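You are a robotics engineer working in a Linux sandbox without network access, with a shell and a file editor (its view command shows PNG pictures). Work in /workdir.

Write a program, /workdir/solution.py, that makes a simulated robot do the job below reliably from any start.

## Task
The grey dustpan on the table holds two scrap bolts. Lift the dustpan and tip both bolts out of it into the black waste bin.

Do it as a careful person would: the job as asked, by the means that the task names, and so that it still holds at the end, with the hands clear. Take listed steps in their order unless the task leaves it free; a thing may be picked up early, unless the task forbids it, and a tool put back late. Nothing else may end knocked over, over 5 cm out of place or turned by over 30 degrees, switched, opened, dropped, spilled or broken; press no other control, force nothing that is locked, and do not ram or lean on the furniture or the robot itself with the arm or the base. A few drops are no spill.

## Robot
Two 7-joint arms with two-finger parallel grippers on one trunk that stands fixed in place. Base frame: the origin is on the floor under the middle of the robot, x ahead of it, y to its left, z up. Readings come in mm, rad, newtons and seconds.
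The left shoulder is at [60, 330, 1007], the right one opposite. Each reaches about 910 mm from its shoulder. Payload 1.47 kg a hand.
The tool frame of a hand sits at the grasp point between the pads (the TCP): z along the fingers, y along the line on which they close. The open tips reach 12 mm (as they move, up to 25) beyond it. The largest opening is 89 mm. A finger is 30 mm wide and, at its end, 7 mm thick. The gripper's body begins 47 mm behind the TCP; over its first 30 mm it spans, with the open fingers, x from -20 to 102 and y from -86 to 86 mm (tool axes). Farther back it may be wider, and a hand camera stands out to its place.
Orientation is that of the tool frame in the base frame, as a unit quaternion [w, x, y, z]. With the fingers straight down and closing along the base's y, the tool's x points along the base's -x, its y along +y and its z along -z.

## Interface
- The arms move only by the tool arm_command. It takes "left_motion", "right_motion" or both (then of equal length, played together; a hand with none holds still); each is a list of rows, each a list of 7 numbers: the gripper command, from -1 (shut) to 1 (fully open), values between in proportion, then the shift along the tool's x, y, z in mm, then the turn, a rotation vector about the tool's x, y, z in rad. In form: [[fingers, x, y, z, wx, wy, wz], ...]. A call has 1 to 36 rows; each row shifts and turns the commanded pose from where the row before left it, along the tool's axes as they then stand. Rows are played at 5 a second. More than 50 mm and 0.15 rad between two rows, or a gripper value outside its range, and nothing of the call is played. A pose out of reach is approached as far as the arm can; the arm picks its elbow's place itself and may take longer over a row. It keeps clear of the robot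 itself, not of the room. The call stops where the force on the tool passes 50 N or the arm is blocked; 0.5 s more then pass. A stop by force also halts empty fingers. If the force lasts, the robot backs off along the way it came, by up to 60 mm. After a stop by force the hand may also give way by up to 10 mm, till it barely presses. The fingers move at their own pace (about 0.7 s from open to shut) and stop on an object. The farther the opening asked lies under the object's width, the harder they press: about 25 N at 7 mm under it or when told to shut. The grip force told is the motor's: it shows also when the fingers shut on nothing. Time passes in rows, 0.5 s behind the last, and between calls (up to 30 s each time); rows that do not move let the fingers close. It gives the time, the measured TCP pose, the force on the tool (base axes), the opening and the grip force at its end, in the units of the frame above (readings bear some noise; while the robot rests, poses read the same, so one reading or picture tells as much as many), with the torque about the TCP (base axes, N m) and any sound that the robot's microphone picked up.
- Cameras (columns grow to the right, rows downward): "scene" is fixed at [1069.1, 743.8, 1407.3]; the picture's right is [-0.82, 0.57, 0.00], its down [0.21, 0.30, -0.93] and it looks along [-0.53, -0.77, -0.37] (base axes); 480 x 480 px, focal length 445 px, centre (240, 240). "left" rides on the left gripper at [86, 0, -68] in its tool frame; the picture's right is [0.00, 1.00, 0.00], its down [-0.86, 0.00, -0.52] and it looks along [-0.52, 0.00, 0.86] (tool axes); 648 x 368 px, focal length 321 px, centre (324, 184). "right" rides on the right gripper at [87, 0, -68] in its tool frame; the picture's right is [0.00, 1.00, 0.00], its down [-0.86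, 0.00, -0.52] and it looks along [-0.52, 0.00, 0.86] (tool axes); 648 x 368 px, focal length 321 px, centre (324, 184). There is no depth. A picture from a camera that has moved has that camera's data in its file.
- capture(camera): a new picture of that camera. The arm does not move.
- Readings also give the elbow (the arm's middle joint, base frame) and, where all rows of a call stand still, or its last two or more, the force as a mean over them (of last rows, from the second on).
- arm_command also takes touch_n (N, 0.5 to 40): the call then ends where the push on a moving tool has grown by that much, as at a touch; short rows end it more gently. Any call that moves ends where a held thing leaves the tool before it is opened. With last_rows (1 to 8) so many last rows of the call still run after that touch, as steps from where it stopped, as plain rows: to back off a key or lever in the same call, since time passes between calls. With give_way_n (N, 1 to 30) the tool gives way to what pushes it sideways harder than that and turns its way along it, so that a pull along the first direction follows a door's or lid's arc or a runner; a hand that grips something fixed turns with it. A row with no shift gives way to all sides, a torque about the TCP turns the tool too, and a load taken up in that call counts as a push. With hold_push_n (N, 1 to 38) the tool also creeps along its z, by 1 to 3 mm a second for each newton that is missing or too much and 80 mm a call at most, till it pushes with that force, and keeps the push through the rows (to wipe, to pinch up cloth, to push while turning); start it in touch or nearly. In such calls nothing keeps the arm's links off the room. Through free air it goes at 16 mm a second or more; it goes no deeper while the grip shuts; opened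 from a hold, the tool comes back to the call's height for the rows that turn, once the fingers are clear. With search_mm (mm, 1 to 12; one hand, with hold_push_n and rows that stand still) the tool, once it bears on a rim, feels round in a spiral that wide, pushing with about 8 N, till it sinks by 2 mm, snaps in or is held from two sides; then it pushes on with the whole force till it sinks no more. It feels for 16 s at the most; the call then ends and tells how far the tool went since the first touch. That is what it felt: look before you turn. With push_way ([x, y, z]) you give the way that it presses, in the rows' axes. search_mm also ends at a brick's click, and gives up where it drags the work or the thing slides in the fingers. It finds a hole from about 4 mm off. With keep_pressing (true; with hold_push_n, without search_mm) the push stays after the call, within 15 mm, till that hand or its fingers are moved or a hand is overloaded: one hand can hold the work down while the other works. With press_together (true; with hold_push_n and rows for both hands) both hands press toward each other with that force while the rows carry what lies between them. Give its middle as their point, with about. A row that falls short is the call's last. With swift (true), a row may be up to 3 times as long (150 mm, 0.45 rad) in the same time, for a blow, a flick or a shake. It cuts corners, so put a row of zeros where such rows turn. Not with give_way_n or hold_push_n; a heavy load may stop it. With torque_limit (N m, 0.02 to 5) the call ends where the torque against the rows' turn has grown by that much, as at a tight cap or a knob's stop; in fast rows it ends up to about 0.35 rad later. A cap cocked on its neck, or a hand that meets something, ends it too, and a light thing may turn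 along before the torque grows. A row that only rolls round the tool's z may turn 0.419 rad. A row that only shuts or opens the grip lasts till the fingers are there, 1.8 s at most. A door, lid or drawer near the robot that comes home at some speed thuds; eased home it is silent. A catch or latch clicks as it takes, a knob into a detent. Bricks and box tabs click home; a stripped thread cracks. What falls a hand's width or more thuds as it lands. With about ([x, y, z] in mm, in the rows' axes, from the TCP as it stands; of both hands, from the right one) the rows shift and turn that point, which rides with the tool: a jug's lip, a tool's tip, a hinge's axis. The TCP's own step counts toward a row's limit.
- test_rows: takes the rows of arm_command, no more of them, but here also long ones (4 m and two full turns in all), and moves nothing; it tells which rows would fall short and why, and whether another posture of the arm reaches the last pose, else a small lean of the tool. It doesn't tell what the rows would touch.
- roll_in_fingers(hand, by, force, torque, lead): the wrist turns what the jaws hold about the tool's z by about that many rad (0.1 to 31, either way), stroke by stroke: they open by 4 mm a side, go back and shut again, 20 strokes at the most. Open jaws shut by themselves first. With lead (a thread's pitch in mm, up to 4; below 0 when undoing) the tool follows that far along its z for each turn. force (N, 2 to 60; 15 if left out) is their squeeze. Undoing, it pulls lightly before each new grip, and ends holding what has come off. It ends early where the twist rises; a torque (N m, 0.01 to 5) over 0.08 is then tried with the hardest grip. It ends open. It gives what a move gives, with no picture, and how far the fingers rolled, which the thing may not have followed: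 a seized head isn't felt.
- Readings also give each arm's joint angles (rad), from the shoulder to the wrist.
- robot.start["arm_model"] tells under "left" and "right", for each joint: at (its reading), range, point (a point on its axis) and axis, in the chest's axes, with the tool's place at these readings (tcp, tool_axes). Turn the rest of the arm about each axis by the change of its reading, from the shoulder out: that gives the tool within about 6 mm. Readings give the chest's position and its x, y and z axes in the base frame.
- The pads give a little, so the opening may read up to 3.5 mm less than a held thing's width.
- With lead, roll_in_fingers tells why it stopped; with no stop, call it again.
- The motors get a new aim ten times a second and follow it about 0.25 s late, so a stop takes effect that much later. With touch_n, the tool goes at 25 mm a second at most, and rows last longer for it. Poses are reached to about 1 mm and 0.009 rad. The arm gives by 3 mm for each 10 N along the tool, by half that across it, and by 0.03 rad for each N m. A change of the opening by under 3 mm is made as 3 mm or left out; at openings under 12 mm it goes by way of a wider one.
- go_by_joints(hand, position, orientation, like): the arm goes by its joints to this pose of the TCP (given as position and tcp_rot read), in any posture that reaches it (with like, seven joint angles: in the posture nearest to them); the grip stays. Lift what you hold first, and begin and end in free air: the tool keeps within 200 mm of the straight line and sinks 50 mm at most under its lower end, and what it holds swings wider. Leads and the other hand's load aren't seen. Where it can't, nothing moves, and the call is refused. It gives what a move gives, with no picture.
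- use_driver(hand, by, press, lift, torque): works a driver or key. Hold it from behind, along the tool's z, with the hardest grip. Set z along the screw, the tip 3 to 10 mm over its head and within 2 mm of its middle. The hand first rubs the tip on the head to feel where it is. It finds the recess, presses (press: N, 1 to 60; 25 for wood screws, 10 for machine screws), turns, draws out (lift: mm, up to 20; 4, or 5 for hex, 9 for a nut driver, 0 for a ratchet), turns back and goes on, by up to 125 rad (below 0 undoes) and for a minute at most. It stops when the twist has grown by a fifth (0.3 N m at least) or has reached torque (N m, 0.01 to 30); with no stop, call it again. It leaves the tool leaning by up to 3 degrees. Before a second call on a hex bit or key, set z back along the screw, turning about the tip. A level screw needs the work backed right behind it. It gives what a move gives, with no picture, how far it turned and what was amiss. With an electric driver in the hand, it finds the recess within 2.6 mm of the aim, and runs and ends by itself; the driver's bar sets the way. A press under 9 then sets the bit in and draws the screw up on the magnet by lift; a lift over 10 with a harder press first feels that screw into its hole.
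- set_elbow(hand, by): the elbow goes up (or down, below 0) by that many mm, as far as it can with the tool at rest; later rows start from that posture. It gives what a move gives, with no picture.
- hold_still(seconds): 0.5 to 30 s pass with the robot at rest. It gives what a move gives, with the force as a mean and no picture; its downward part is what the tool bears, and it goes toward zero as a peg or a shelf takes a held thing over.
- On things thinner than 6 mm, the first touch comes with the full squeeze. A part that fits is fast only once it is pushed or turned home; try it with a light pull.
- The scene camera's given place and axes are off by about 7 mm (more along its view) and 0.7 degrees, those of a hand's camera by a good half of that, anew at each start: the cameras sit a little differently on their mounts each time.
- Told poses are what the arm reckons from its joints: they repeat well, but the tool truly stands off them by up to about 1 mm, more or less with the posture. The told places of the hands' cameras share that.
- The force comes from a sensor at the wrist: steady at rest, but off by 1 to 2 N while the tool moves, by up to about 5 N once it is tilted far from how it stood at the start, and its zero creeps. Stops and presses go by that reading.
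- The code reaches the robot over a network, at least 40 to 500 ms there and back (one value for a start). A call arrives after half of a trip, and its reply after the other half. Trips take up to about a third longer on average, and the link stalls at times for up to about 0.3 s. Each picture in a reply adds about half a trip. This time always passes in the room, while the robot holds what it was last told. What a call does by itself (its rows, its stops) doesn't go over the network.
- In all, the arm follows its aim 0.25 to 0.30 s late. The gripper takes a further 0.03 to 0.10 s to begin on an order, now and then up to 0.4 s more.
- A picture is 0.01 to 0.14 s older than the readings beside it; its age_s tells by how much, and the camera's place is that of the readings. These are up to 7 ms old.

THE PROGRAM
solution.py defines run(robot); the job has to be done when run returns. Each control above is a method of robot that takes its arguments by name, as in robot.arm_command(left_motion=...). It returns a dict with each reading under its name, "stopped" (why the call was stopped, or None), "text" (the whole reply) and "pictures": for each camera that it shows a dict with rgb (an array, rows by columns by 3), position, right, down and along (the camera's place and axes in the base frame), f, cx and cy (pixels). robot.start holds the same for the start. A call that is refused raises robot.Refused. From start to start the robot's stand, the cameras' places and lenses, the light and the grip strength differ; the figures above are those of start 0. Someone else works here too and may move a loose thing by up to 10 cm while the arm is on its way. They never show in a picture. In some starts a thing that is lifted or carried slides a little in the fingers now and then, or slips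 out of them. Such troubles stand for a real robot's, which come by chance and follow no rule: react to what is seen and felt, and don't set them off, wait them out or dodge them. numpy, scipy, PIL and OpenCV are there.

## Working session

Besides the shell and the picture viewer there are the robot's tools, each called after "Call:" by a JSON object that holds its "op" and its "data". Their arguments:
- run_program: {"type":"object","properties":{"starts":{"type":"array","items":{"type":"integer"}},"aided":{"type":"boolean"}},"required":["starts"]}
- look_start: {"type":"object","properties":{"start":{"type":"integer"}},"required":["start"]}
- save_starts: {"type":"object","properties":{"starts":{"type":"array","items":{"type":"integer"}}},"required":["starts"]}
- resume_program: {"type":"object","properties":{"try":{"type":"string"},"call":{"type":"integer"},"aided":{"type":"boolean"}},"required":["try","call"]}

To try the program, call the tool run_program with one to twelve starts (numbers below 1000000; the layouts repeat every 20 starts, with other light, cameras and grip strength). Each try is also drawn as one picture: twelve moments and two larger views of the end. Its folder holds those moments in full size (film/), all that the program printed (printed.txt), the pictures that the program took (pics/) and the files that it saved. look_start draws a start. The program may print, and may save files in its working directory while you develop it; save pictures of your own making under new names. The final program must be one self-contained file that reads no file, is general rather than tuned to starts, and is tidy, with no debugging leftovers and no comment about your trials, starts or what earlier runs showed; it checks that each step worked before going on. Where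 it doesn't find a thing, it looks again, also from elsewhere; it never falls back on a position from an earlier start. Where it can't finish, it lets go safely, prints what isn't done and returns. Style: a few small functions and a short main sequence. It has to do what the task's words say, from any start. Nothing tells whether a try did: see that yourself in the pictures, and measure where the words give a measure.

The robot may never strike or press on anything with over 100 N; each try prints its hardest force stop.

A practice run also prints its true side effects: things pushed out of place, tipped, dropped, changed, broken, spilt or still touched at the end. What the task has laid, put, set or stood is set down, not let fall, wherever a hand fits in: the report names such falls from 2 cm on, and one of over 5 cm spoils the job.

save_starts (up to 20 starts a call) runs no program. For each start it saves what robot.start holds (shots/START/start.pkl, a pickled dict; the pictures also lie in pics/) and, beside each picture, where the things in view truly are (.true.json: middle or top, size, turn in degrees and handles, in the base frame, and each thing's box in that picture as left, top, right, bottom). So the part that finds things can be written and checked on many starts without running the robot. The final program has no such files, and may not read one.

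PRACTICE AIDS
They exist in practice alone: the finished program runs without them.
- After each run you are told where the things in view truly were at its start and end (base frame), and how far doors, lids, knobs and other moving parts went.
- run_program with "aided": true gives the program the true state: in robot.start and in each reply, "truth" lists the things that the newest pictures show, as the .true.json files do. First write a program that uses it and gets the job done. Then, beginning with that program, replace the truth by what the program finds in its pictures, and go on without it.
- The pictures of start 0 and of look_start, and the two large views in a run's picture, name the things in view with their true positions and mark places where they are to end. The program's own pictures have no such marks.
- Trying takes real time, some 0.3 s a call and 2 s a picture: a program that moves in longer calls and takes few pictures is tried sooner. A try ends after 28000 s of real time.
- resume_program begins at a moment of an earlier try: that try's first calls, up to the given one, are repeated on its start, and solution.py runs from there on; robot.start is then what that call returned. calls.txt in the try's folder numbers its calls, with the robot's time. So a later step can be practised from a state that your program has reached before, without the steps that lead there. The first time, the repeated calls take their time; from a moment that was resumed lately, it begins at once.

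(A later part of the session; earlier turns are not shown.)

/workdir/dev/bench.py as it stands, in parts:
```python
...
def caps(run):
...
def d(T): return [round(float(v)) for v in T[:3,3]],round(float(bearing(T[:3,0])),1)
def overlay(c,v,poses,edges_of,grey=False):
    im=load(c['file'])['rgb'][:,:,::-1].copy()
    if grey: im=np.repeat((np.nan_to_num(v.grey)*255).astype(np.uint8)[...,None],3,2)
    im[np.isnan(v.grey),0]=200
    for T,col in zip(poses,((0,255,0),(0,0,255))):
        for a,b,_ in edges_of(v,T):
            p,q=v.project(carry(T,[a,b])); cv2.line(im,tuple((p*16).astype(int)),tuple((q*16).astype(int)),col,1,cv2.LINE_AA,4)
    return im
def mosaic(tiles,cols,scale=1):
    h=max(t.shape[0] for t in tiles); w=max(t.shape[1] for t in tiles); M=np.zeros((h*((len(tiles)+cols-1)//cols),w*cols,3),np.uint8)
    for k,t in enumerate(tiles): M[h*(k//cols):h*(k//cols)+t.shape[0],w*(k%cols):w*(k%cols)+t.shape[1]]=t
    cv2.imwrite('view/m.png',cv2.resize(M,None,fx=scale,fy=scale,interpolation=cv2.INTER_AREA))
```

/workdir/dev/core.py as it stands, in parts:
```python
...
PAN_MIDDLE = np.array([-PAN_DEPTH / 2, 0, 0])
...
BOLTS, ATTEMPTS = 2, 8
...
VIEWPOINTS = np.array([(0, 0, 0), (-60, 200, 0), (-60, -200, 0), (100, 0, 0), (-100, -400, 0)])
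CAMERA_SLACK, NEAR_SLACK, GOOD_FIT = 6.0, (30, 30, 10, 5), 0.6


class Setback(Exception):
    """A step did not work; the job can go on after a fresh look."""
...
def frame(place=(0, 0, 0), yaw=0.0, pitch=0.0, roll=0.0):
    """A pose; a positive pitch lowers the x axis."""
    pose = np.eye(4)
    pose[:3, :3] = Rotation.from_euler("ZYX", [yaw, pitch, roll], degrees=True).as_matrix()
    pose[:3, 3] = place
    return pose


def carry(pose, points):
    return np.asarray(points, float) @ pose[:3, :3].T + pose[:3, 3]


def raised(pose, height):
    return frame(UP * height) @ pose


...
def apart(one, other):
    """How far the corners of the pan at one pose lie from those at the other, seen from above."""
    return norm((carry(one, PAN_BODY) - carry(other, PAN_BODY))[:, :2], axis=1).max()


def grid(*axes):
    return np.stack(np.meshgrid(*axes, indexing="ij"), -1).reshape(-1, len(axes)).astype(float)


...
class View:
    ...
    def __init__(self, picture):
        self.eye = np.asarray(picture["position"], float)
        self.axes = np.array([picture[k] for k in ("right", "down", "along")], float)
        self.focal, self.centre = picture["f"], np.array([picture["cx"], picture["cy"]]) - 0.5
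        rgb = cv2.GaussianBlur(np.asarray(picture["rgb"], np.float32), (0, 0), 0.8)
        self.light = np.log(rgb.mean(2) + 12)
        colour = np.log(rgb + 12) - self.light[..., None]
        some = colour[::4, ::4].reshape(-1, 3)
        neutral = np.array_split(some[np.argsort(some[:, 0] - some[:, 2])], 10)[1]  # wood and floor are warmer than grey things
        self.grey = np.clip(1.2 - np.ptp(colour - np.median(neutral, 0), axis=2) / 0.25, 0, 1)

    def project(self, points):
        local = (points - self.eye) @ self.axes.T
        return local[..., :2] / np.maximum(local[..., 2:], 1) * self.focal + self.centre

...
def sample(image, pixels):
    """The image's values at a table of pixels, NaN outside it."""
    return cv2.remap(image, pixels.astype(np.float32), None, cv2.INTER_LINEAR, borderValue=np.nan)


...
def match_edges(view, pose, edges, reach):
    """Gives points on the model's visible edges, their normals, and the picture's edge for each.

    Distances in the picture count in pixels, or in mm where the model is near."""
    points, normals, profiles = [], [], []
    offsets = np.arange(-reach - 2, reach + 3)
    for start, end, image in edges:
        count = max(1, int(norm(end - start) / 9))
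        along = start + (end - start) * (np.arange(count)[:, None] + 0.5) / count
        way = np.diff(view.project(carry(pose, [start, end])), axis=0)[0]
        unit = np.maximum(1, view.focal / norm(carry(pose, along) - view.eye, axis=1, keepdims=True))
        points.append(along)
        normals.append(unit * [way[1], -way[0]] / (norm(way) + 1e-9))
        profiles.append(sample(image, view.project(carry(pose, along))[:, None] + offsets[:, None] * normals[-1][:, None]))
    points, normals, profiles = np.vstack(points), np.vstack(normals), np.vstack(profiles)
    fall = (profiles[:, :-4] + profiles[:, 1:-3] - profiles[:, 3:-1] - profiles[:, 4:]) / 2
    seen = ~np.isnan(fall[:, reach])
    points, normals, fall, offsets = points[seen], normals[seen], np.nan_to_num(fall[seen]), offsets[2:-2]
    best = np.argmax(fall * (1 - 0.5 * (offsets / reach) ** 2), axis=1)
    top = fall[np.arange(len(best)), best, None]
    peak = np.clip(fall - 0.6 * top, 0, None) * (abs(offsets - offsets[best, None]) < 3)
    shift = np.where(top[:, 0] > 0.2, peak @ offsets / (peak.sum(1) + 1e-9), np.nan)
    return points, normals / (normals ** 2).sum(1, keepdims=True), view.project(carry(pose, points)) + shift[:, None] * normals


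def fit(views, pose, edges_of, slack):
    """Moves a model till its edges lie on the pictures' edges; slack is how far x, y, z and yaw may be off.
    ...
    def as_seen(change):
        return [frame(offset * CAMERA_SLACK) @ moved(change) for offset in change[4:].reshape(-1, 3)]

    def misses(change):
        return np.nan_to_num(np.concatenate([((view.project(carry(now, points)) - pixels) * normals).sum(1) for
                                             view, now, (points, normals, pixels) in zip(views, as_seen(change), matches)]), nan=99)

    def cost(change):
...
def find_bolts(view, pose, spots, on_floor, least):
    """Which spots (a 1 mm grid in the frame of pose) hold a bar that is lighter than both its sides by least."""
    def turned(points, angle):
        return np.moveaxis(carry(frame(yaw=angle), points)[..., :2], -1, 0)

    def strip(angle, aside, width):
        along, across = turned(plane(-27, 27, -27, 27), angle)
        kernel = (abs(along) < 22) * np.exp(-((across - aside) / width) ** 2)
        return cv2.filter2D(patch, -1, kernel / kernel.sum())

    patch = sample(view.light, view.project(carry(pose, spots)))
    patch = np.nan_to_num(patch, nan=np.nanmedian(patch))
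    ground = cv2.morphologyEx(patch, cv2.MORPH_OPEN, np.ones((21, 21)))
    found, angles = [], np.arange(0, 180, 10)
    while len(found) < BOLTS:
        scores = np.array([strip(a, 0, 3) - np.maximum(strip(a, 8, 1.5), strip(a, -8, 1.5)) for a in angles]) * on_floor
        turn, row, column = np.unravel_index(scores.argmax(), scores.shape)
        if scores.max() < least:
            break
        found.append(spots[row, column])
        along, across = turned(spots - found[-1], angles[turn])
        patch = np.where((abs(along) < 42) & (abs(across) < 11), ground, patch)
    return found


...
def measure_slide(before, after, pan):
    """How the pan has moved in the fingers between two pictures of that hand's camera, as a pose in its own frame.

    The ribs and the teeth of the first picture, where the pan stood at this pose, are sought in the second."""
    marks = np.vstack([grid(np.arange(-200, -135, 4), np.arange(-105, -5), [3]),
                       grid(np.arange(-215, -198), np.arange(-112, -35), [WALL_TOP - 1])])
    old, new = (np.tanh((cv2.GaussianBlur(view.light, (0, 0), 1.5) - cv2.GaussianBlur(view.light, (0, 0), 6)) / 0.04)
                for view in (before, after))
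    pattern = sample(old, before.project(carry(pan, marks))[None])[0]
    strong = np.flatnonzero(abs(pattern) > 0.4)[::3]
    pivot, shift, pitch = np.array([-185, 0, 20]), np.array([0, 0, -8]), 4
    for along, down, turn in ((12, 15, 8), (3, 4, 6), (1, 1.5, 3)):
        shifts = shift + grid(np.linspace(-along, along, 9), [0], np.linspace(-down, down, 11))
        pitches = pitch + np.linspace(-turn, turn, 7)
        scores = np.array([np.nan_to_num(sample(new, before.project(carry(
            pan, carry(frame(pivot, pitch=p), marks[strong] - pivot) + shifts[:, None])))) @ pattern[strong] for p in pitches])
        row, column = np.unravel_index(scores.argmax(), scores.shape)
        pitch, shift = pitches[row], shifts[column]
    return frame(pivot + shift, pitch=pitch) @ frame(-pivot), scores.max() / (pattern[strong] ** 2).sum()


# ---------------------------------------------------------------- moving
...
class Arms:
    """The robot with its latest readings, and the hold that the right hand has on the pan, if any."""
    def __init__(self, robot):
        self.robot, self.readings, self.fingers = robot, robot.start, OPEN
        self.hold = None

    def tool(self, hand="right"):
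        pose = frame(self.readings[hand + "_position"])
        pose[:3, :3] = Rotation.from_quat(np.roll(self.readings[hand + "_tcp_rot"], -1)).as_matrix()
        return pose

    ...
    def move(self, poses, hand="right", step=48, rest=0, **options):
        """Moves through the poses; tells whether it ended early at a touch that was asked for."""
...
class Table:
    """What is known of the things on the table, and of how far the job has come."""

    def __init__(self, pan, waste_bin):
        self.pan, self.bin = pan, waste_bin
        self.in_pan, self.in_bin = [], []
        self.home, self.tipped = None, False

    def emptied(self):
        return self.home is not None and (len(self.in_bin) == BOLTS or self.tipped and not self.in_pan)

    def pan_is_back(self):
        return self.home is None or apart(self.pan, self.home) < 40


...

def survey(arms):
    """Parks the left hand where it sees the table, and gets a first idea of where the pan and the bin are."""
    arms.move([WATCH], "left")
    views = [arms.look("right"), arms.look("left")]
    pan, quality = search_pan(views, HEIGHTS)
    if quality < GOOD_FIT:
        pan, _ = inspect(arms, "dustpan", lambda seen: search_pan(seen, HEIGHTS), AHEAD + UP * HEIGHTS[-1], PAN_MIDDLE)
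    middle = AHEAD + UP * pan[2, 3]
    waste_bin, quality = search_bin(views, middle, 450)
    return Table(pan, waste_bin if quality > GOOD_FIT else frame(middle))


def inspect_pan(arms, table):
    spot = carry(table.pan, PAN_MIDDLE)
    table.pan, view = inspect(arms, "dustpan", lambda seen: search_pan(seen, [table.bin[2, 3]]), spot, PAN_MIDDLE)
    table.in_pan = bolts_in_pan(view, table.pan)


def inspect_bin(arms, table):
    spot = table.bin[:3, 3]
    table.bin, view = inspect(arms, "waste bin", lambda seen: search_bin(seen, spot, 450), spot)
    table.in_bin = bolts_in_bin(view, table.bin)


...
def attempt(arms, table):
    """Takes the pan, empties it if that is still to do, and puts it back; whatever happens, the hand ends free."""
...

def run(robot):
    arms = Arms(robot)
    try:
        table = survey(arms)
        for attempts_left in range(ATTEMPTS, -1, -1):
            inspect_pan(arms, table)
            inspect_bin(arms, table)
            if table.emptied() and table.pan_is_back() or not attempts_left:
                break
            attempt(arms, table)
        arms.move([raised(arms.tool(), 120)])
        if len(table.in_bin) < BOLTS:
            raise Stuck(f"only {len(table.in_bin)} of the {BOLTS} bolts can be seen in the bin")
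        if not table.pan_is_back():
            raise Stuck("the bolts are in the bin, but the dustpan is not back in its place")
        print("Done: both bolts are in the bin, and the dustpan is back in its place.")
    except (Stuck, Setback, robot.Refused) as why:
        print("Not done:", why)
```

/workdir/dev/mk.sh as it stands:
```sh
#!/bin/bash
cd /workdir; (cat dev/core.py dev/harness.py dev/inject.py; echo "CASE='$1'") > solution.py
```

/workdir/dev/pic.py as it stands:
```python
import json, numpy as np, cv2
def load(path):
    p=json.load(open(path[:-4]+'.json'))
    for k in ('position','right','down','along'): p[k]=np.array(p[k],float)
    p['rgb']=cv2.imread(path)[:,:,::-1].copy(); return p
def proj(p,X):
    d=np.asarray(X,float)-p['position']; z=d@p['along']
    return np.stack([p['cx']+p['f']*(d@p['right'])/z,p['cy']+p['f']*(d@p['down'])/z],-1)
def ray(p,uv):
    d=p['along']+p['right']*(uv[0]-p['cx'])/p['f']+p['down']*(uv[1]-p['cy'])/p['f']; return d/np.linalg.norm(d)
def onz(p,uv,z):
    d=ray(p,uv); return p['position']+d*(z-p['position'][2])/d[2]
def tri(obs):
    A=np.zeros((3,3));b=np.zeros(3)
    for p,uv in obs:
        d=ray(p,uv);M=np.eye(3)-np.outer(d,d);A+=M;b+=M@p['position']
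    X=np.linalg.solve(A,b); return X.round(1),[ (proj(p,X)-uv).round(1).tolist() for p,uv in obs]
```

```bash
cd /workdir; cp dev/core.py dev/core_v2.py; python - <<'E'
s=open('dev/core.py').read()
def rep(a,b):
    global s
    assert s.count(a)==1,a
    s=s.replace(a,b)
rep("""        neutral = np.array_split(some[np.argsort(some[:, 0] - some[:, 2])], 10)[1]  # wood and floor are warmer than grey things
        self.grey = np.clip(1.2 - np.ptp(colour - np.median(neutral, 0), axis=2) / 0.25, 0, 1)
""","""        coolest_first = some[np.argsort(some[:, 0] - some[:, 2])]
        neutral = np.median(np.array_split(coolest_first, 10)[1], 0)  # wood is warmer than grey things
        self.grey = np.clip(1.2 - np.ptp(colour - neutral, axis=2) / 0.25, 0, 1)
""")
rep("""        way = np.diff(view.project(carry(pose, [start, end])), axis=0)[0]
        unit = np.maximum(1, view.focal / norm(carry(pose, along) - view.eye, axis=1, keepdims=True))
        points.append(along)
        normals.append(unit * [way[1], -way[0]] / (norm(way) + 1e-9))
        profiles.append(sample(image, view.project(carry(pose, along))[:, None] + offsets[:, None] * normals[-1][:, None]))
""","""        way = np.diff(view.project(carry(pose, [start, end])), axis=0)[0]
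        unit = np.maximum(1, view.focal / norm(carry(pose, along) - view.eye, axis=1, keepdims=True))
        normal = unit * [way[1], -way[0]] / (norm(way) + 1e-9)
        points.append(along)
        normals.append(normal)
        profiles.append(sample(image, view.project(carry(pose, along))[:, None] + offsets[:, None] * normal[:, None]))
""")
rep("""    return points, normals / (normals ** 2).sum(1, keepdims=True), view.project(carry(pose, points)) + shift[:, None] * normals
""","""    pixels = view.project(carry(pose, points)) + shift[:, None] * normals
    return points, normals / (normals ** 2).sum(1, keepdims=True), pixels
""")
rep("""        return np.nan_to_num(np.concatenate([((view.project(carry(now, points)) - pixels) * normals).sum(1) for
                                             view, now, (points, normals, pixels) in zip(views, as_seen(change), matches)]), nan=99)
""","""        gaps = [((view.project(carry(now, points)) - pixels) * normals).sum(1)
                for view, now, (points, normals, pixels) in zip(views, as_seen(change), matches)]
        return np.nan_to_num(np.concatenate(gaps), nan=99)
""")
rep("""        scores = np.array([strip(a, 0, 3) - np.maximum(strip(a, 8, 1.5), strip(a, -8, 1.5)) for a in angles]) * on_floor
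""","""        scores = on_floor * [strip(a, 0, 3) - np.maximum(strip(a, 8, 1.5), strip(a, -8, 1.5)) for a in angles]
""")
rep("""    old, new = (np.tanh((cv2.GaussianBlur(view.light, (0, 0), 1.5) - cv2.GaussianBlur(view.light, (0, 0), 6)) / 0.04)
                for view in (before, after))
    pattern = sample(old, before.project(carry(pan, marks))[None])[0]
    strong = np.flatnonzero(abs(pattern) > 0.4)[::3]
    pivot, shift, pitch = np.array([-185, 0, 20]), np.array([0, 0, -8]), 4
    for along, down, turn in ((12, 15, 8), (3, 4, 6), (1, 1.5, 3)):
        shifts = shift + grid(np.linspace(-along, along, 9), [0], np.linspace(-down, down, 11))
        pitches = pitch + np.linspace(-turn, turn, 7)
        scores = np.array([np.nan_to_num(sample(new, before.project(carry(
            pan, carry(frame(pivot, pitch=p), marks[strong] - pivot) + shifts[:, None])))) @ pattern[strong] for p in pitches])
        row, column = np.unravel_index(scores.argmax(), scores.shape)
        pitch, shift = pitches[row], shifts[column]
    return frame(pivot + shift, pitch=pitch) @ frame(-pivot), scores.max() / (pattern[strong] ** 2).sum()
""","""    old, new = (np.tanh((cv2.GaussianBlur(view.light, (0, 0), 1.5) - cv2.GaussianBlur(view.light, (0, 0), 6)) / 0.04)
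                for view in (before, after))
    pattern = sample(old, before.project(carry(pan, marks))[None])[0]
    strong = np.flatnonzero(abs(pattern) > 0.4)[::3]
    marks, pattern = marks[strong], pattern[strong]
    pivot, shift, pitch = np.array([-185, 0, 20]), np.array([0, 0, -8]), 4
    for along, down, turn in ((12, 15, 8), (3, 4, 6), (1, 1.5, 3)):
        shifts = shift + grid(np.linspace(-along, along, 9), [0], np.linspace(-down, down, 11))
        pitches = pitch + np.linspace(-turn, turn, 7)
        slid = [carry(frame(pivot, pitch=p), marks - pivot) + shifts[:, None] for p in pitches]
        scores = np.nan_to_num([sample(new, before.project(carry(pan, points))) for points in slid]) @ pattern
        row, column = np.unravel_index(scores.argmax(), scores.shape)
        pitch, shift = pitches[row], shifts[column]
    return frame(pivot + shift, pitch=pitch) @ frame(-pivot), scores.max() / (pattern @ pattern + 1e-9)
""")
rep("""The ribs and the teeth of the first picture, where the pan stood at this pose, are sought in the second.\"\"\"""",
    """The ribs and the teeth of the first picture, where the pan stood at this pose, are sought in the second.
    Also gives how well they match there, up to about 1.\"\"\"""")

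# the table's record and the main sequence
rep("""    def __init__(self, pan, waste_bin):
        self.pan, self.bin = pan, waste_bin
        self.in_pan, self.in_bin = [], []
        self.home, self.tipped = None, False

    def emptied(self):
        return self.home is not None and (len(self.in_bin) == BOLTS or self.tipped and not self.in_pan)

    def pan_is_back(self):
        return self.home is None or apart(self.pan, self.home) < 40
""","""    def __init__(self):
        self.pan = self.bin = None
        self.home = None  # where the pan stood when it was first taken
        self.in_pan, self.in_bin = [], []
        self.tipped = False

    def emptied(self):
        return self.home is not None and (len(self.in_bin) == BOLTS or self.tipped and not self.in_pan)

    def pan_is_home(self):
        return self.home is None or self.pan is not None and apart(self.pan, self.home) < 40

    def report(self):
        \"\"\"Says what is done and what is not.\"\"\"
        undone = []
        if len(self.in_bin) < BOLTS:
            undone.append(f"{BOLTS - len(self.in_bin)} of the {BOLTS} bolts not seen in the bin")
        if not self.pan_is_home():
            undone.append("the dustpan is not back in its place")
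        return "Not done: " + "; ".join(undone) if undone else "Done: the bolts are in the bin, the dustpan is back."
""")
rep("""def survey(arms):""","""def survey(arms, table):""")
rep("""    return Table(pan, waste_bin if quality > GOOD_FIT else frame(middle))
""","""    table.pan, table.bin = pan, waste_bin if quality > GOOD_FIT else frame(middle)
""")
rep("""    spot = carry(table.pan, PAN_MIDDLE)
    table.pan, view""","""    spot, table.pan = carry(table.pan, PAN_MIDDLE), None
    table.pan, view""")
s=s[:s.index("def run(robot):")]+'''def run(robot):
    arms, table = Arms(robot), Table()
    try:
        survey(arms, table)
        for attempts_left in range(ATTEMPTS, -1, -1):
            inspect_pan(arms, table)
            inspect_bin(arms, table)
            if table.emptied() and table.pan_is_home() or not attempts_left:
                break
            attempt(arms, table)
        arms.move([raised(arms.tool(), 120)])
    except (Stuck, Setback, robot.Refused) as why:
        print("Stopped:", why)
    print(table.report())
'''
open('dev/core.py','w').write(s)
E
awk 'length>120{print FILENAME": "FNR": "length}' dev/core.py; python -m pyflakes dev/core.py 2>&1 | head; sed -n '/steps of the job/,$p' dev/core.py
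```

```text
python3.13: No module named pyflakes
# ---------------------------------------------------------------- steps of the job

class Table:
    """What is known of the things on the table, and of how far the job has come."""

    def __init__(self):
        self.pan = self.bin = None
        self.home = None  # where the pan stood when it was first taken
        self.in_pan, self.in_bin = [], []
        self.tipped = False

    def emptied(self):
        return self.home is not None and (len(self.in_bin) == BOLTS or self.tipped and not self.in_pan)

    def pan_is_home(self):
        return self.home is None or self.pan is not None and apart(self.pan, self.home) < 40

    def report(self):
        """Says what is done and what is not."""
        undone = []
        if len(self.in_bin) < BOLTS:
            undone.append(f"{BOLTS - len(self.in_bin)} of the {BOLTS} bolts not seen in the bin")
        if not self.pan_is_home():
            undone.append("the dustpan is not back in its place")
        return "Not done: " + "; ".join(undone) if undone else "Done: the bolts are in the bin, the dustpan is back."


def overlook(spot):
    """A pose of the right tool, higher than the bin, from which its camera looks down on this spot of the table."""
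    return frame(spot, bearing(spot - SHOULDER), -42, 180) @ frame((160, 0, -340))


def inspect(arms, name, search, spot, middle=(0, 0, 0)):
    """Looks for a thing over this spot, and from other places till it is found. Gives its pose and the close view."""
    def look_at(point):
        arms.move([overlook(point)])
        views = [arms.look("right"), arms.look("left")]
        return *search(views), views[0]

    arms.fingers = OPEN
    for point in spot + VIEWPOINTS:
        pose, quality, view = look_at(point)
        if quality > GOOD_FIT and norm(carry(pose, middle) - point) > 50:
            pose, quality, view = look_at(carry(pose, middle))
        if quality > GOOD_FIT:
            return pose, view
    raise Stuck(f"the {name} is not to be seen standing on the table")


def survey(arms, table):
    """Parks the left hand where it sees the table, and gets a first idea of where the pan and the bin are."""
    arms.move([WATCH], "left")
    views = [arms.look("right"), arms.look("left")]
    pan, quality = search_pan(views, HEIGHTS)
    if quality < GOOD_FIT:
        pan, _ = inspect(arms, "dustpan", lambda seen: search_pan(seen, HEIGHTS), AHEAD + UP * HEIGHTS[-1], PAN_MIDDLE)
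    middle = AHEAD + UP * pan[2, 3]
    waste_bin, quality = search_bin(views, middle, 450)
    table.pan, table.bin = pan, waste_bin if quality > GOOD_FIT else frame(middle)


def inspect_pan(arms, table):
    spot, table.pan = carry(table.pan, PAN_MIDDLE), None
    table.pan, view = inspect(arms, "dustpan", lambda seen: search_pan(seen, [table.bin[2, 3]]), spot, PAN_MIDDLE)
    table.in_pan = bolts_in_pan(view, table.pan)


def inspect_bin(arms, table):
    spot = table.bin[:3, 3]
    table.bin, view = inspect(arms, "waste bin", lambda seen: search_bin(seen, spot, 450), spot)
    table.in_bin = bolts_in_bin(view, table.bin)


def bin_has_moved(arms, table):
    """Checks the bin's place from afar, while the right hand is busy, and takes note of a new one."""
    seen, quality = search_bin([arms.look("left"), arms.look("scene")], table.bin[:3, 3], 135)
    if quality < GOOD_FIT:
        raise Setback("the bin is no longer where it was seen")
    moved = norm(seen - table.bin) > 30
    if moved:
        table.bin = seen
    return moved


def choose_grip(arms, table):
    """A grip on the pan's wall that the arm reaches with its wrist clear of the bin."""
    for lean in (45, 35, 55, 20, 5):
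        grip = frame(PINCH, 180, -lean, 180)
        wrist = carry(inv(table.bin) @ table.pan @ grip, grid([0], [0], (-80, -170, -260)))
        clear = norm(wrist[:, :2], axis=1).min() > BIN_RIM + 85
        if clear and arms.reaches([raised(table.pan, 80) @ grip, table.pan @ grip]):
            return grip
    raise Stuck("the dustpan lies where the hand cannot take it")


def take_pan(arms, table):
    """Comes down over the pan's wall, feels for its floor and shuts the fingers."""
    grip = choose_grip(arms, table)
    arms.fingers = AJAR
    arms.move([overlook(carry(table.pan, PAN_MIDDLE)), raised(table.pan, 80) @ grip])
    pan, quality = fit([arms.look("right")], table.pan, pan_edges, NEAR_SLACK)
    if quality < GOOD_FIT or apart(pan, table.pan) > 25:
        raise Setback("the pan is no longer where it was seen")
    touched = arms.move([raised(pan, 65) @ grip, raised(pan, -20) @ grip], step=4, touch_n=3)
    if not touched or arms.tool()[2, 3] > carry(pan, PINCH)[2] + 20:
        raise Setback("the fingers did not feel the pan's floor")
    arms.move([raised(arms.tool(), 2.5)])
    arms.set_fingers(SHUT)
    if not 1 < arms.readings["right_grip_width"] < 6:
        raise Setback("the fingers did not shut on the pan's wall")
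    arms.hold = Hold(arms, grip)
    if table.home is None:
        table.home = arms.hold.taken_from
        table.bin[2, 3] = table.home[2, 3]  # the table's height as felt


def clear_of_bin(pan, waste_bin):
    """The pan over this place, higher than the things around it and out from under the bin's rim."""
    axis = carry(inv(pan), waste_bin[:3, 3]) * [1, 1, 0]
    away = np.clip(axis, (-PAN_DEPTH, -PAN_HALF, 0), (0, PAN_HALF, 0)) - axis
    return pan @ frame(away / (norm(away) + 1e-6) * max(0, BIN_RIM + 40 - norm(away)) + UP * 75, pitch=-2)


def lift(hold, table, *onward):
    """Raises the pan a little, makes sure that it has come along, and carries it on."""
    hold.bring([raised(hold.taken_from, 18)], step=9)
    if hold.check() > 6:
        raise Setback("the pan did not come up with the fingers")
    hold.bring([clear_of_bin(hold.taken_from, table.bin), *onward])


def plan_pour(arms, table):
    """Poses of the pan that the arm reaches: one before the bin, then those that tip it upright about its lip.

    The bolts roll away from the fingers if the pan sags, so the aim lies between them and the far wall."""
    aim = (min([bolt[1] for bolt in table.in_pan] + [-30]) + PAN_HALF - 25) / 2
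    straight = bearing(table.bin[:3, 3] - carry(arms.hold.taken_from, PAN_MIDDLE + [0, aim, 0]))
    stages = [(BIN_RIM + 40, 42, -5), (25, 42, 4)] + [(25, 35, pitch) for pitch in range(12, 93, 8)]
    for turn in (0, -12, 12, -25, 25, -40):
        rim = raised(table.bin, BIN_HEIGHT) @ frame(yaw=straight + turn)
        path = [rim @ frame((-back, -aim, height), pitch=pitch) for back, height, pitch in stages]
        if arms.reaches([pose @ arms.hold.grip for pose in path]):
            return path
    raise Setback("the arm cannot tip the pan over the bin from this hold")


def pour(arms, table):
    """Lifts the pan to the bin, makes sure of the hold and of the bin's place, and tips it."""
    bin_has_moved(arms, table)
    path = plan_pour(arms, table)
    lift(arms.hold, table, path[0])
    if arms.hold.check() > 14:
        raise Setback("the pan has slid too far in the fingers")
    if bin_has_moved(arms, table):
        path = plan_pour(arms, table)
    arms.hold.bring(path[1:], rest=1)
    table.tipped = True


def way_from_bin(pan, waste_bin):
    """Poses that level the pan about its lip while they draw it back from over the bin; none if it is not there."""
    if norm((pan - waste_bin)[:2, 3]) > BIN_RIM + 10:
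        return []
    level = frame(pan[:3, 3] + UP * 10, bearing(pan[:3, 1]) - 90)
    pitch = np.degrees(np.arctan2(-pan[2, 0], pan[2, 2]))
    return [level @ frame((-140 * share, 0, 0), pitch=pitch * (1 - share)) for share in np.linspace(0, 1, 13)[1:]]


def put_down(hold, table):
    """Lowers the pan, level, till it rests: at its home, or right where it is if it has hardly left the table."""
    way = [raised(hold.pan(), -45)]
    if hold.height() > 25:
        hold.bring(way_from_bin(hold.pan(), table.bin) + [clear_of_bin(table.home, table.bin), raised(table.home, 50)])
        hold.check()
        way = [raised(table.home, 12), raised(table.home, -20)]
    touched = hold.bring(way, step=5, touch_n=3)
    hold.check()
    if not touched or hold.pan()[2, 3] > table.home[2, 3] + 12:
        raise Setback("the pan did not come to rest on the table")
    table.pan = hold.pan()


def let_go(arms, table):
    """Puts the pan down if it is held, opens the fingers and takes them up out of it."""
    for _ in range(3):
        try:
            if arms.hold:
                put_down(arms.hold, table)
            break
        except Setback as why:
            print("Setback:", why)
    arms.hold = None
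    arms.set_fingers(AJAR)
    arms.move([raised(arms.tool(), 80)])


def attempt(arms, table):
    """Takes the pan, empties it if that is still to do, and puts it back; whatever happens, the hand ends free."""
    try:
        take_pan(arms, table)
        if table.emptied():
            lift(arms.hold, table)
        else:
            pour(arms, table)
    except Setback as why:
        print("Setback:", why)
    finally:
        let_go(arms, table)


def run(robot):
    arms, table = Arms(robot), Table()
    try:
        survey(arms, table)
        for attempts_left in range(ATTEMPTS, -1, -1):
            inspect_pan(arms, table)
            inspect_bin(arms, table)
            if table.emptied() and table.pan_is_home() or not attempts_left:
                break
            attempt(arms, table)
        arms.move([raised(arms.tool(), 120)])
    except (Stuck, Setback, robot.Refused) as why:
        print("Stopped:", why)
    print(table.report())
```

```bash
cd /workdir; grep -H "search_bin.*'span', 135" runs/01[3-6]*/log.txt | python -c "
import sys,re,ast,numpy as np
R=[]
for l in sys.stdin:
    v=ast.literal_eval(re.search(r'\((.*)\)',l).group(0)); R.append((v[3],round(np.hypot(*v[1][:2])),l.split('/')[1]))
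R.sort(); print(len(R)); print(R[:12]); print(sorted(R,key=lambda r:-r[1])[:6]); print(np.percentile([r[0] for r in R],[5,25,50,75]))
"; cat dev/t13.py
```

```text
76
[(0.73, 8, '016_start147'), (0.76, 5, '016_start149'), (0.78, 7, '016_start147'), (0.82, 7, '015_start128'), (0.83, 3, '016_start144'), (0.83, 7, '016_start143'), (0.83, 10, '013_start124'), (0.83, 10, '014_start124'), (0.83, 10, '014_start124'), (0.84, 1, '015_start130'), (0.84, 1, '015_start130'), (0.84, 9, '016_start149')]
[(0.93, 16, '015_start137'), (0.85, 14, '013_start127'), (0.84, 13, '016_start148'), (0.91, 13, '016_start138'), (0.92, 12, '013_start101'), (0.92, 12, '015_start130')]
[0.8275 0.85   0.88   0.91  ]
from bench import *
rng=np.random.default_rng(0); R=[]
for run in sorted(glob.glob('runs/01[0-2]_*')):
    C=caps(run)
    for k,c in enumerate(C):
        if c['camera']=='scene':
            class H:
                def __init__(s,A): s.A=A
                def pan(s): return s.A.tool()@inv(frame(PINCH,180,-45,180))
            V=[]
            for cc in (C[k-1],c):
                A=Arms(Fake(load(cc['file']),cc['r'])); A.hold=H(A); V.append(A.look(cc['camera']))
            a=rng.uniform(0,6.28); B,q=search_bin(V,c['bin'][:3,3]+[100*np.cos(a),100*np.sin(a),0],135)
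            wrong=[search_bin(V,c['bin'][:3,3]+o,135)[1] for o in([400,0,0],[0,-400,0],[0,400,0])]
            R.append([norm(B-c['bin']),q,max(wrong)]); 
R=np.array(R); np.set_printoptions(suppress=True,linewidth=200); print(np.sort(R,0).T.round(2))
```

```bash
cd /workdir; grep -H "^near fit" runs/01[0-6]*/log.txt | awk '{print $NF, $1}' | sort | head -12; grep -h "^near fit" runs/01[0-6]*/log.txt | wc -l; grep -H "^search_pan" runs/01[0-46]*/log.txt | python -c "
import sys,re,ast,numpy as np
R=[]
for l in sys.stdin:
    v=ast.literal_eval(re.search(r'\((.*)\)',l).group(0)); R.append((v[3],v[1],l.split('/')[1]))
R.sort(); print(len(R)); print(*R[:8],sep='\n')
"; grep -H "^search_bin.*450" runs/01[0-46]*/log.txt | python -c "
import sys,re,ast,numpy as np
R=[]
for l in sys.stdin:
    v=ast.literal_eval(re.search(r'\((.*)\)',l).group(0)); R.append((v[3],v[1],l.split('/')[1]))
R.sort(); print(len(R)); print(*R[:8],sep='\n')
"; grep -H "^measure_slide" runs/01[0-6]*/log.txt | python -c "
import sys,re,ast,numpy as np
R=[]
for l in sys.stdin:
    v=ast.literal_eval(re.search(r'\((.*)\)',l).group(0)); R.append((v[5],v[1],l.split('/')[1]))
R.sort(); print(len(R)); print(*R[:8],sep='\n')
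"
```

```text
0.26 runs/016_start145/log.txt:near
0.35 runs/016_start147/log.txt:near
0.53 runs/011_start110/log.txt:near
0.55 runs/011_start104/log.txt:near
0.63 runs/011_start100/log.txt:near
0.7 runs/015_start129/log.txt:near
0.72 runs/016_start149/log.txt:near
0.74 runs/015_start134/log.txt:near
0.75 runs/016_start149/log.txt:near
0.77 runs/012_start117/log.txt:near
0.77 runs/014_start125/log.txt:near
0.79 runs/014_start125/log.txt:near
89Traceback (most recent call last):
  File "<string>", line 5, in <module>
    v=ast.literal_eval(re.search(r'\((.*)\)',l).group(0)); R.append((v[3],v[1],l.split('/')[1]))
    return _convert(node_or_string)
    return tuple(map(_convert, node.elts))
    return tuple(map(_convert, node.elts))
    return _convert_signed_num(node)
    return _convert_num(node)
    _raise_malformed_node(node)
    ~~~~~~~~~~~~~~~~~~~~~^^^^^^
    raise ValueError(msg + f': {node!r}')
ValueError: malformed node or string on line 1: <ast.Call object at 0x7f55ebfcb650>
Traceback (most recent call last):
  File "<string>", line 5, in <module>
    v=ast.literal_eval(re.search(r'\((.*)\)',l).group(0)); R.append((v[3],v[1],l.split('/')[1]))
ValueError: malformed node or string on line 1: <ast.Call object at 0x7f9eb91f1a50>
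Traceback (most recent call last):
  File "<string>", line 5, in <module>
    v=ast.literal_eval(re.search(r'\((.*)\)',l).group(0)); R.append((v[5],v[1],l.split('/')[1]))
ValueError: malformed node or string on line 1: <ast.Call object at 0x7fa1047f2510>
```

```bash
cd /workdir; cat > dev/t15.py <<'E'
from bench import *
R=[];rng=np.random.default_rng(1)
for run in sorted(glob.glob('runs/01[0-9]_*')):
    try: C=caps(run)
    except AssertionError as e: print('skip',run); continue
    for c in C:
        if c['stack'][-1:]==['take_pan'] and c['r']['right_grip_width']>20:
            v=view(c); guess=c['pan']@frame(rng.uniform(-6,6,3),rng.uniform(-1,1))
            P,q=fit([v],guess,pan_edges,NEAR_SLACK)
            a=rng.uniform(0,6.28); far=frame((60*np.cos(a),60*np.sin(a),0))@c['pan']; W,qw=fit([v],far,pan_edges,NEAR_SLACK)
            R.append((round(q,2),d(inv(c['pan'])@P),run,c,v,P,round(qw,2),round(apart(W,far)),round(apart(W,c['pan']))))
R.sort(key=lambda r:r[0]); print(len(R))
for r in R[:10]: print(r[:3])
print('wrong start, kept within 25:',sorted([r[6:] for r in R if r[7]<=25],reverse=True)[:8])
mosaic([overlay(r[3],r[4],[r[5]],pan_edges) for r in R[:4]],2)
E
python dev/t15.py; grep -H "^search_pan" runs/01[1-46]*/log.txt | grep -o "'q', [0-9.]*" | sort | head -5;  grep -H "^search_bin.*450" runs/01[1-46]*/log.txt | grep -o "'q', [0-9.]*" | sort | head -5; grep -H "^measure_slide" runs/01[1-6]*/log.txt | grep -o "'match', [0-9.]*" | sort | head -5
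```

```text
89
(np.float64(0.7), ([-3, -2, -4], 0.2), 'runs/015_start129')
(np.float64(0.72), ([2, -2, -3], -1.0), 'runs/016_start149')
(np.float64(0.74), ([-2, 1, -4], 0.1), 'runs/015_start134')
(np.float64(0.76), ([-5, -2, -4], 0.2), 'runs/010_start2')
(np.float64(0.76), ([-1, 1, -2], 0.5), 'runs/011_start102')
(np.float64(0.77), ([-7, -6, 3], -0.5), 'runs/012_start117')
(np.float64(0.77), ([-3, -4, -1], -0.1), 'runs/014_start125')
(np.float64(0.77), ([3, 0, -3], -0.4), 'runs/016_start149')
(np.float64(0.78), ([-2, 3, -2], 0.4), 'runs/010_start10')
(np.float64(0.78), ([4, 3, 2], -0.5), 'runs/011_start104')
wrong start, kept within 25: [(np.float64(0.56), 22, 58), (np.float64(0.52), 17, 48), (np.float64(0.5), 18, 47), (np.float64(0.5), 17, 63), (np.float64(0.47), 21, 42), (np.float64(0.47), 13, 50), (np.float64(0.47), 13, 48), (np.float64(0.46), 13, 58)]
'q', 0.55
'q', 0.58
'q', 0.58
'q', 0.74
'q', 0.76
'q', 0.75
'q', 0.76
'q', 0.77
'q', 0.78
'q', 0.78
'match', 0.52
'match', 0.56
'match', 0.57
'match', 0.59
'match', 0.6
```

View /workdir/view/m.png

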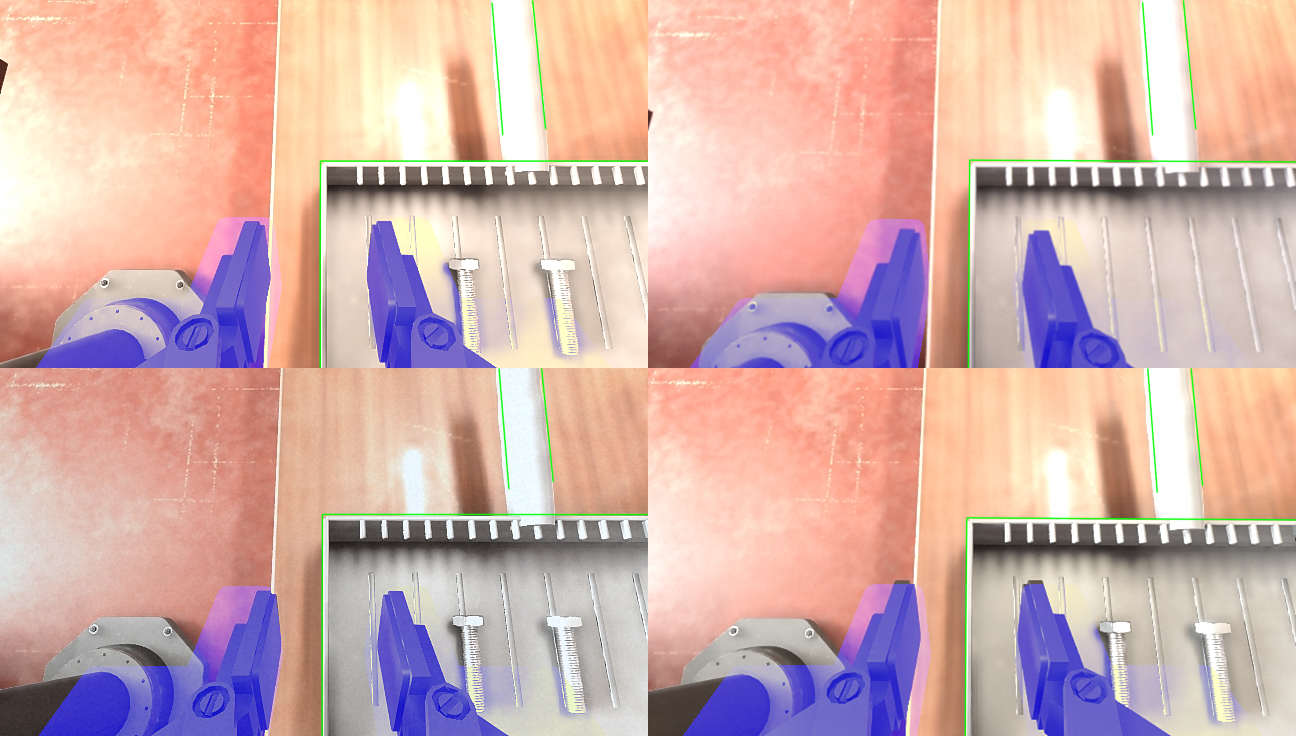

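```bash
cd /workdir; grep -H "^search_pan" runs/01[1-46]*/log.txt | grep "'q', 0.[57]" | cut -c1-120; python - <<'E'
s=open('dev/core.py').read()
def rep(a,b):
    global s
    assert s.count(a)==1,a
    s=s.replace(a,b)
rep("CAMERA_SLACK, NEAR_SLACK, GOOD_FIT = 6.0, (30, 30, 10, 5), 0.6\n","CAMERA_SLACK, NEAR_SLACK = 6.0, (30, 30, 10, 5)\nGOOD_FIT, FAIR_FIT = 0.6, 0.5  # shares of a model's edges that must agree: to find a thing, and to confirm it\n")
rep("    if quality < GOOD_FIT or apart(pan, table.pan) > 25:","    if quality < FAIR_FIT or apart(pan, table.pan) > 25:")
rep('''    """Checks the bin's place from afar, while the right hand is busy, and takes note of a new one."""
''','''    """Checks the bin's place from afar, while the right hand is busy, and takes note of a new one.

    If the bin cannot be made out, it is first looked at closely again; from then on the close look counts."""
''')
rep('''    if quality < GOOD_FIT:
        raise Setback("the bin is no longer where it was seen")
    moved = norm(seen - table.bin) > 30
''','''    if quality < GOOD_FIT and not table.bin_was_lost:
        table.bin_was_lost = True
        raise Setback("the bin is not to be seen where it was")
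    moved = quality > GOOD_FIT and norm(seen - table.bin) > 30
''')
rep("        self.tipped = False\n","        self.tipped = self.bin_was_lost = False\n")
open('dev/core.py','w').write(s)
E
awk 'length>120{print FILENAME": "FNR": "length}' dev/core.py; cat dev/core.py dev/harness.py > solution.py
```

```text
runs/011_start100/log.txt:search_pan ('err', ([-6, -1, 17], -0.3), 'q', 0.58) 0.58s
runs/011_start100/log.txt:search_pan ('err', ([0, -3, -5], 0.5), 'q', 0.58) 0.55s
runs/011_start100/log.txt:search_pan ('err', ([-1, -3, -6], 0.9), 'q', 0.55) 0.56s
runs/011_start101/log.txt:search_pan ('err', ([5, 3, 1], 0.6), 'q', 0.74) 1.82s
runs/011_start101/log.txt:search_pan ('err', ([-7, 3, 5], 0.9), 'q', 0.79) 0.54s
runs/011_start101/log.txt:search_pan ('err', ([-7, 4, 5], 1.1), 'q', 0.78) 0.51s
runs/011_start101/log.txt:search_pan ('err', ([-6, 4, 4], 1.1), 'q', 0.78) 0.60s
runs/011_start101/log.txt:search_pan ('err', ([-7, 5, 5], 1.2), 'q', 0.78) 0.54s
runs/011_start104/log.txt:search_pan ('err', ([7, -5, -13], 0.0), 'q', 0.77) 0.60s
runs/011_start104/log.txt:search_pan ('err', ([7, -5, -13], -0.2), 'q', 0.76) 0.64s
runs/011_start110/log.txt:search_pan ('err', ([-6, -7, 2], 0.7), 'q', 0.76) 1.97s
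runs/011_start111/log.txt:search_pan ('err', ([-6, 5, -1], 0.2), 'q', 0.76) 1.68s
```

Call:
{"op": "run_program", "data": {"starts": [150,151,152,153,154,155,156,157,158,159,160,161], "aided": true}}

```text
start 150: the program ran to its end; ended at 88 s after 64 calls; force stops 0; side effects: none; picture: runs/017_start150/film.png
truly, at the start (base frame, mm): dustpan middle [690.0, 258.0, 802.0], turned -90.0 degrees; waste bin middle [755.0, -186.0, 906.0], turned -90.0 degrees; bolt middle [720.0, 220.0, 782.0], turned -90.0 degrees; bolt middle [660.0, 220.0, 782.0], turned -90.0 degrees
truly, at the end (base frame, mm): dustpan middle [690.0, 258.0, 802.0], turned -90.0 degrees; waste bin middle [751.0, -186.0, 906.0], turned -90.0 degrees; bolt middle [686.0, -217.0, 783.0], turned 148.0 degrees; bolt middle [719.0, -204.0, 784.0], turned 161.0 degrees
Done: the bolts are in the bin, the dustpan is back.

start 151: the program ran to its end; ended at 79 s after 60 calls; force stops 0; side effects: none; picture: runs/017_start151/film.png
truly, at the start (base frame, mm): dustpan middle [690.0, 208.0, 802.0], turned -90.0 degrees; waste bin middle [755.0, -236.0, 906.0], turned -90.0 degrees; bolt middle [720.0, 170.0, 782.0], turned -90.0 degrees; bolt middle [660.0, 170.0, 782.0], turned -90.0 degrees
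truly, at the end (base frame, mm): dustpan middle [691.0, 207.0, 802.0], turned -90.0 degrees; waste bin middle [755.0, -237.0, 906.0], turned -90.0 degrees; bolt middle [701.0, -267.0, 781.0], turned -139.0 degrees; bolt middle [694.0, -197.0, 782.0], turned 41.0 degrees
Setback: the pan slipped out of the fingers
Done: the bolts are in the bin, the dustpan is back.

start 152: the program ran to its end; ended at 55 s after 39 calls; force stops 0; side effects: none; picture: runs/017_start152/film.png
truly, at the start (base frame, mm): dustpan middle [640.0, 258.0, 802.0], turned -90.0 degrees; waste bin middle [705.0, -186.0, 906.0], turned -90.0 degrees; bolt middle [670.0, 220.0, 782.0], turned -90.0 degrees; bolt middle [610.0, 220.0, 782.0], turned -90.0 degrees
truly, at the end (base frame, mm): dustpan middle [640.0, 256.0, 802.0], turned -90.0 degrees; waste bin middle [710.0, -191.0, 906.0], turned -88.0 degrees; bolt middle [713.0, -188.0, 780.0], turned -33.0 degrees; bolt middle [772.0, -188.0, 780.0], turned 36.0 degrees
Done: the bolts are in the bin, the dustpan is back.

start 153: the program ran to its end; ended at 67 s after 39 calls; force stops 0; side effects: none; picture: runs/017_start153/film.png
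truly, at the start (base frame, mm): dustpan middle [690.0, 258.0, 802.0], turned -90.0 degrees; waste bin middle [755.0, -186.0, 906.0], turned -90.0 degrees; bolt middle [720.0, 220.0, 782.0], turned -90.0 degrees; bolt middle [660.0, 220.0, 782.0], turned -90.0 degrees
truly, at the end (base frame, mm): dustpan middle [687.0, 257.0, 802.0], turned -89.0 degrees; waste bin middle [755.0, -186.0, 906.0], turned -90.0 degrees; bolt middle [737.0, -238.0, 780.0], turned 26.0 degrees; bolt middle [774.0, -257.0, 783.0], turned 4.0 degrees
Done: the bolts are in the bin, the dustpan is back.

start 154: the program ran to its end; ended at 96 s after 64 calls; force stops 0; side effects: none; picture: runs/017_start154/film.png
truly, at the start (base frame, mm): dustpan middle [690.0, 208.0, 802.0], turned -90.0 degrees; waste bin middle [755.0, -236.0, 906.0], turned -90.0 degrees; bolt middle [720.0, 170.0, 782.0], turned -90.0 degrees; bolt middle [660.0, 170.0, 782.0], turned -90.0 degrees
truly, at the end (base frame, mm): dustpan middle [689.0, 206.0, 802.0], turned -90.0 degrees; waste bin middle [755.0, -236.0, 906.0], turned -90.0 degrees; bolt middle [711.0, -202.0, 780.0], turned -3.0 degrees; bolt middle [781.0, -312.0, 784.0], turned 10.0 degrees
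Done: the bolts are in the bin, the dustpan is back.

start 155: the program ran to its end; ended at 64 s after 39 calls; force stops 0; side effects: none; picture: runs/017_start155/film.png
truly, at the start (base frame, mm): dustpan middle [640.0, 258.0, 802.0], turned -90.0 degrees; waste bin middle [705.0, -186.0, 906.0], turned -90.0 degrees; bolt middle [670.0, 220.0, 782.0], turned -90.0 degrees; bolt middle [610.0, 220.0, 782.0], turned -90.0 degrees
truly, at the end (base frame, mm): dustpan middle [640.0, 257.0, 802.0], turned -89.0 degrees; waste bin middle [708.0, -183.0, 906.0], turned -90.0 degrees; bolt middle [749.0, -181.0, 781.0], turned -154.0 degrees; bolt middle [714.0, -157.0, 783.0], turned -142.0 degrees
Done: the bolts are in the bin, the dustpan is back.

start 156: the program ran to its end; ended at 91 s after 64 calls; force stops 0; side effects: none; picture: runs/017_start156/film.png
truly, at the start (base frame, mm): dustpan middle [690.0, 258.0, 802.0], turned -90.0 degrees; waste bin middle [755.0, -186.0, 906.0], turned -90.0 degrees; bolt middle [720.0, 220.0, 782.0], turned -90.0 degrees; bolt middle [660.0, 220.0, 782.0], turned -90.0 degrees
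truly, at the end (base frame, mm): dustpan middle [685.0, 258.0, 802.0], turned -90.0 degrees; waste bin middle [755.0, -186.0, 906.0], turned -90.0 degrees; bolt middle [775.0, -233.0, 784.0], turned 115.0 degrees; bolt middle [728.0, -258.0, 785.0], turned -7.0 degrees
Done: the bolts are in the bin, the dustpan is back.

start 157: the program ran to its end; ended at 62 s after 39 calls; force stops 0; side effects: none; picture: runs/017_start157/film.png
truly, at the start (base frame, mm): dustpan middle [690.0, 208.0, 802.0], turned -90.0 degrees; waste bin middle [755.0, -236.0, 906.0], turned -90.0 degrees; bolt middle [720.0, 170.0, 782.0], turned -90.0 degrees; bolt middle [660.0, 170.0, 782.0], turned -90.0 degrees
truly, at the end (base frame, mm): dustpan middle [693.0, 206.0, 802.0], turned -90.0 degrees; waste bin middle [755.0, -236.0, 906.0], turned -90.0 degrees; bolt middle [807.0, -194.0, 782.0], turned -92.0 degrees; bolt middle [758.0, -177.0, 782.0], turned -75.0 degrees
Done: the bolts are in the bin, the dustpan is back.

start 158: the program ran to its end; ended at 62 s after 36 calls; force stops 0; side effects: none; picture: runs/017_start158/film.png
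truly, at the start (base frame, mm): dustpan middle [690.0, 258.0, 802.0], turned -90.0 degrees; waste bin middle [755.0, -186.0, 906.0], turned -90.0 degrees; bolt middle [720.0, 220.0, 782.0], turned -90.0 degrees; bolt middle [660.0, 220.0, 782.0], turned -90.0 degrees
truly, at the end (base frame, mm): dustpan middle [687.0, 257.0, 802.0], turned -89.0 degrees; waste bin middle [755.0, -187.0, 906.0], turned -90.0 degrees; bolt middle [753.0, -235.0, 782.0], turned 108.0 degrees; bolt middle [689.0, -207.0, 781.0], turned 124.0 degrees
Setback: the pan slipped out of the fingers
Done: the bolts are in the bin, the dustpan is back.

start 159: the program ran to its end; ended at 77 s after 61 calls; force stops 0; side effects: none; picture: runs/017_start159/film.png
truly, at the start (base frame, mm): dustpan middle [690.0, 208.0, 802.0], turned -90.0 degrees; waste bin middle [755.0, -236.0, 906.0], turned -90.0 degrees; bolt middle [720.0, 170.0, 782.0], turned -90.0 degrees; bolt middle [660.0, 170.0, 782.0], turned -90.0 degrees
truly, at the end (base frame, mm): dustpan middle [689.0, 206.0, 802.0], turned -90.0 degrees; waste bin middle [754.0, -236.0, 906.0], turned -90.0 degrees; bolt middle [825.0, -205.0, 782.0], turned -59.0 degrees; bolt middle [728.0, -209.0, 783.0], turned -120.0 degrees
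Setback: the pan did not come up with the fingers
Done: the bolts are in the bin, the dustpan is back.

start 160: the program ran to its end; ended at 53 s after 39 calls; force stops 0; side effects: none; picture: runs/017_start160/film.png
truly, at the start (base frame, mm): dustpan middle [640.0, 258.0, 802.0], turned -90.0 degrees; waste bin middle [705.0, -186.0, 906.0], turned -90.0 degrees; bolt middle [670.0, 220.0, 782.0], turned -90.0 degrees; bolt middle [610.0, 220.0, 782.0], turned -90.0 degrees
truly, at the end (base frame, mm): dustpan middle [641.0, 257.0, 802.0], turned -89.0 degrees; waste bin middle [705.0, -190.0, 906.0], turned -90.0 degrees; bolt middle [660.0, -235.0, 781.0], turned -176.0 degrees; bolt middle [729.0, -217.0, 782.0], turned 109.0 degrees
Done: the bolts are in the bin, the dustpan is back.

start 161: the program ran to its end; ended at 65 s after 39 calls; force stops 0; side effects: none; picture: runs/017_start161/film.png
truly, at the start (base frame, mm): dustpan middle [690.0, 258.0, 802.0], turned -90.0 degrees; waste bin middle [755.0, -186.0, 906.0], turned -90.0 degrees; bolt middle [720.0, 220.0, 782.0], turned -90.0 degrees; bolt middle [660.0, 220.0, 782.0], turned -90.0 degrees
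truly, at the end (base frame, mm): dustpan middle [685.0, 257.0, 802.0], turned -90.0 degrees; waste bin middle [755.0, -186.0, 906.0], turned -90.0 degrees; bolt middle [743.0, -242.0, 780.0], turned 35.0 degrees; bolt middle [686.0, -230.0, 783.0], turned -61.0 degrees
Done: the bolts are in the bin, the dustpan is back.
```

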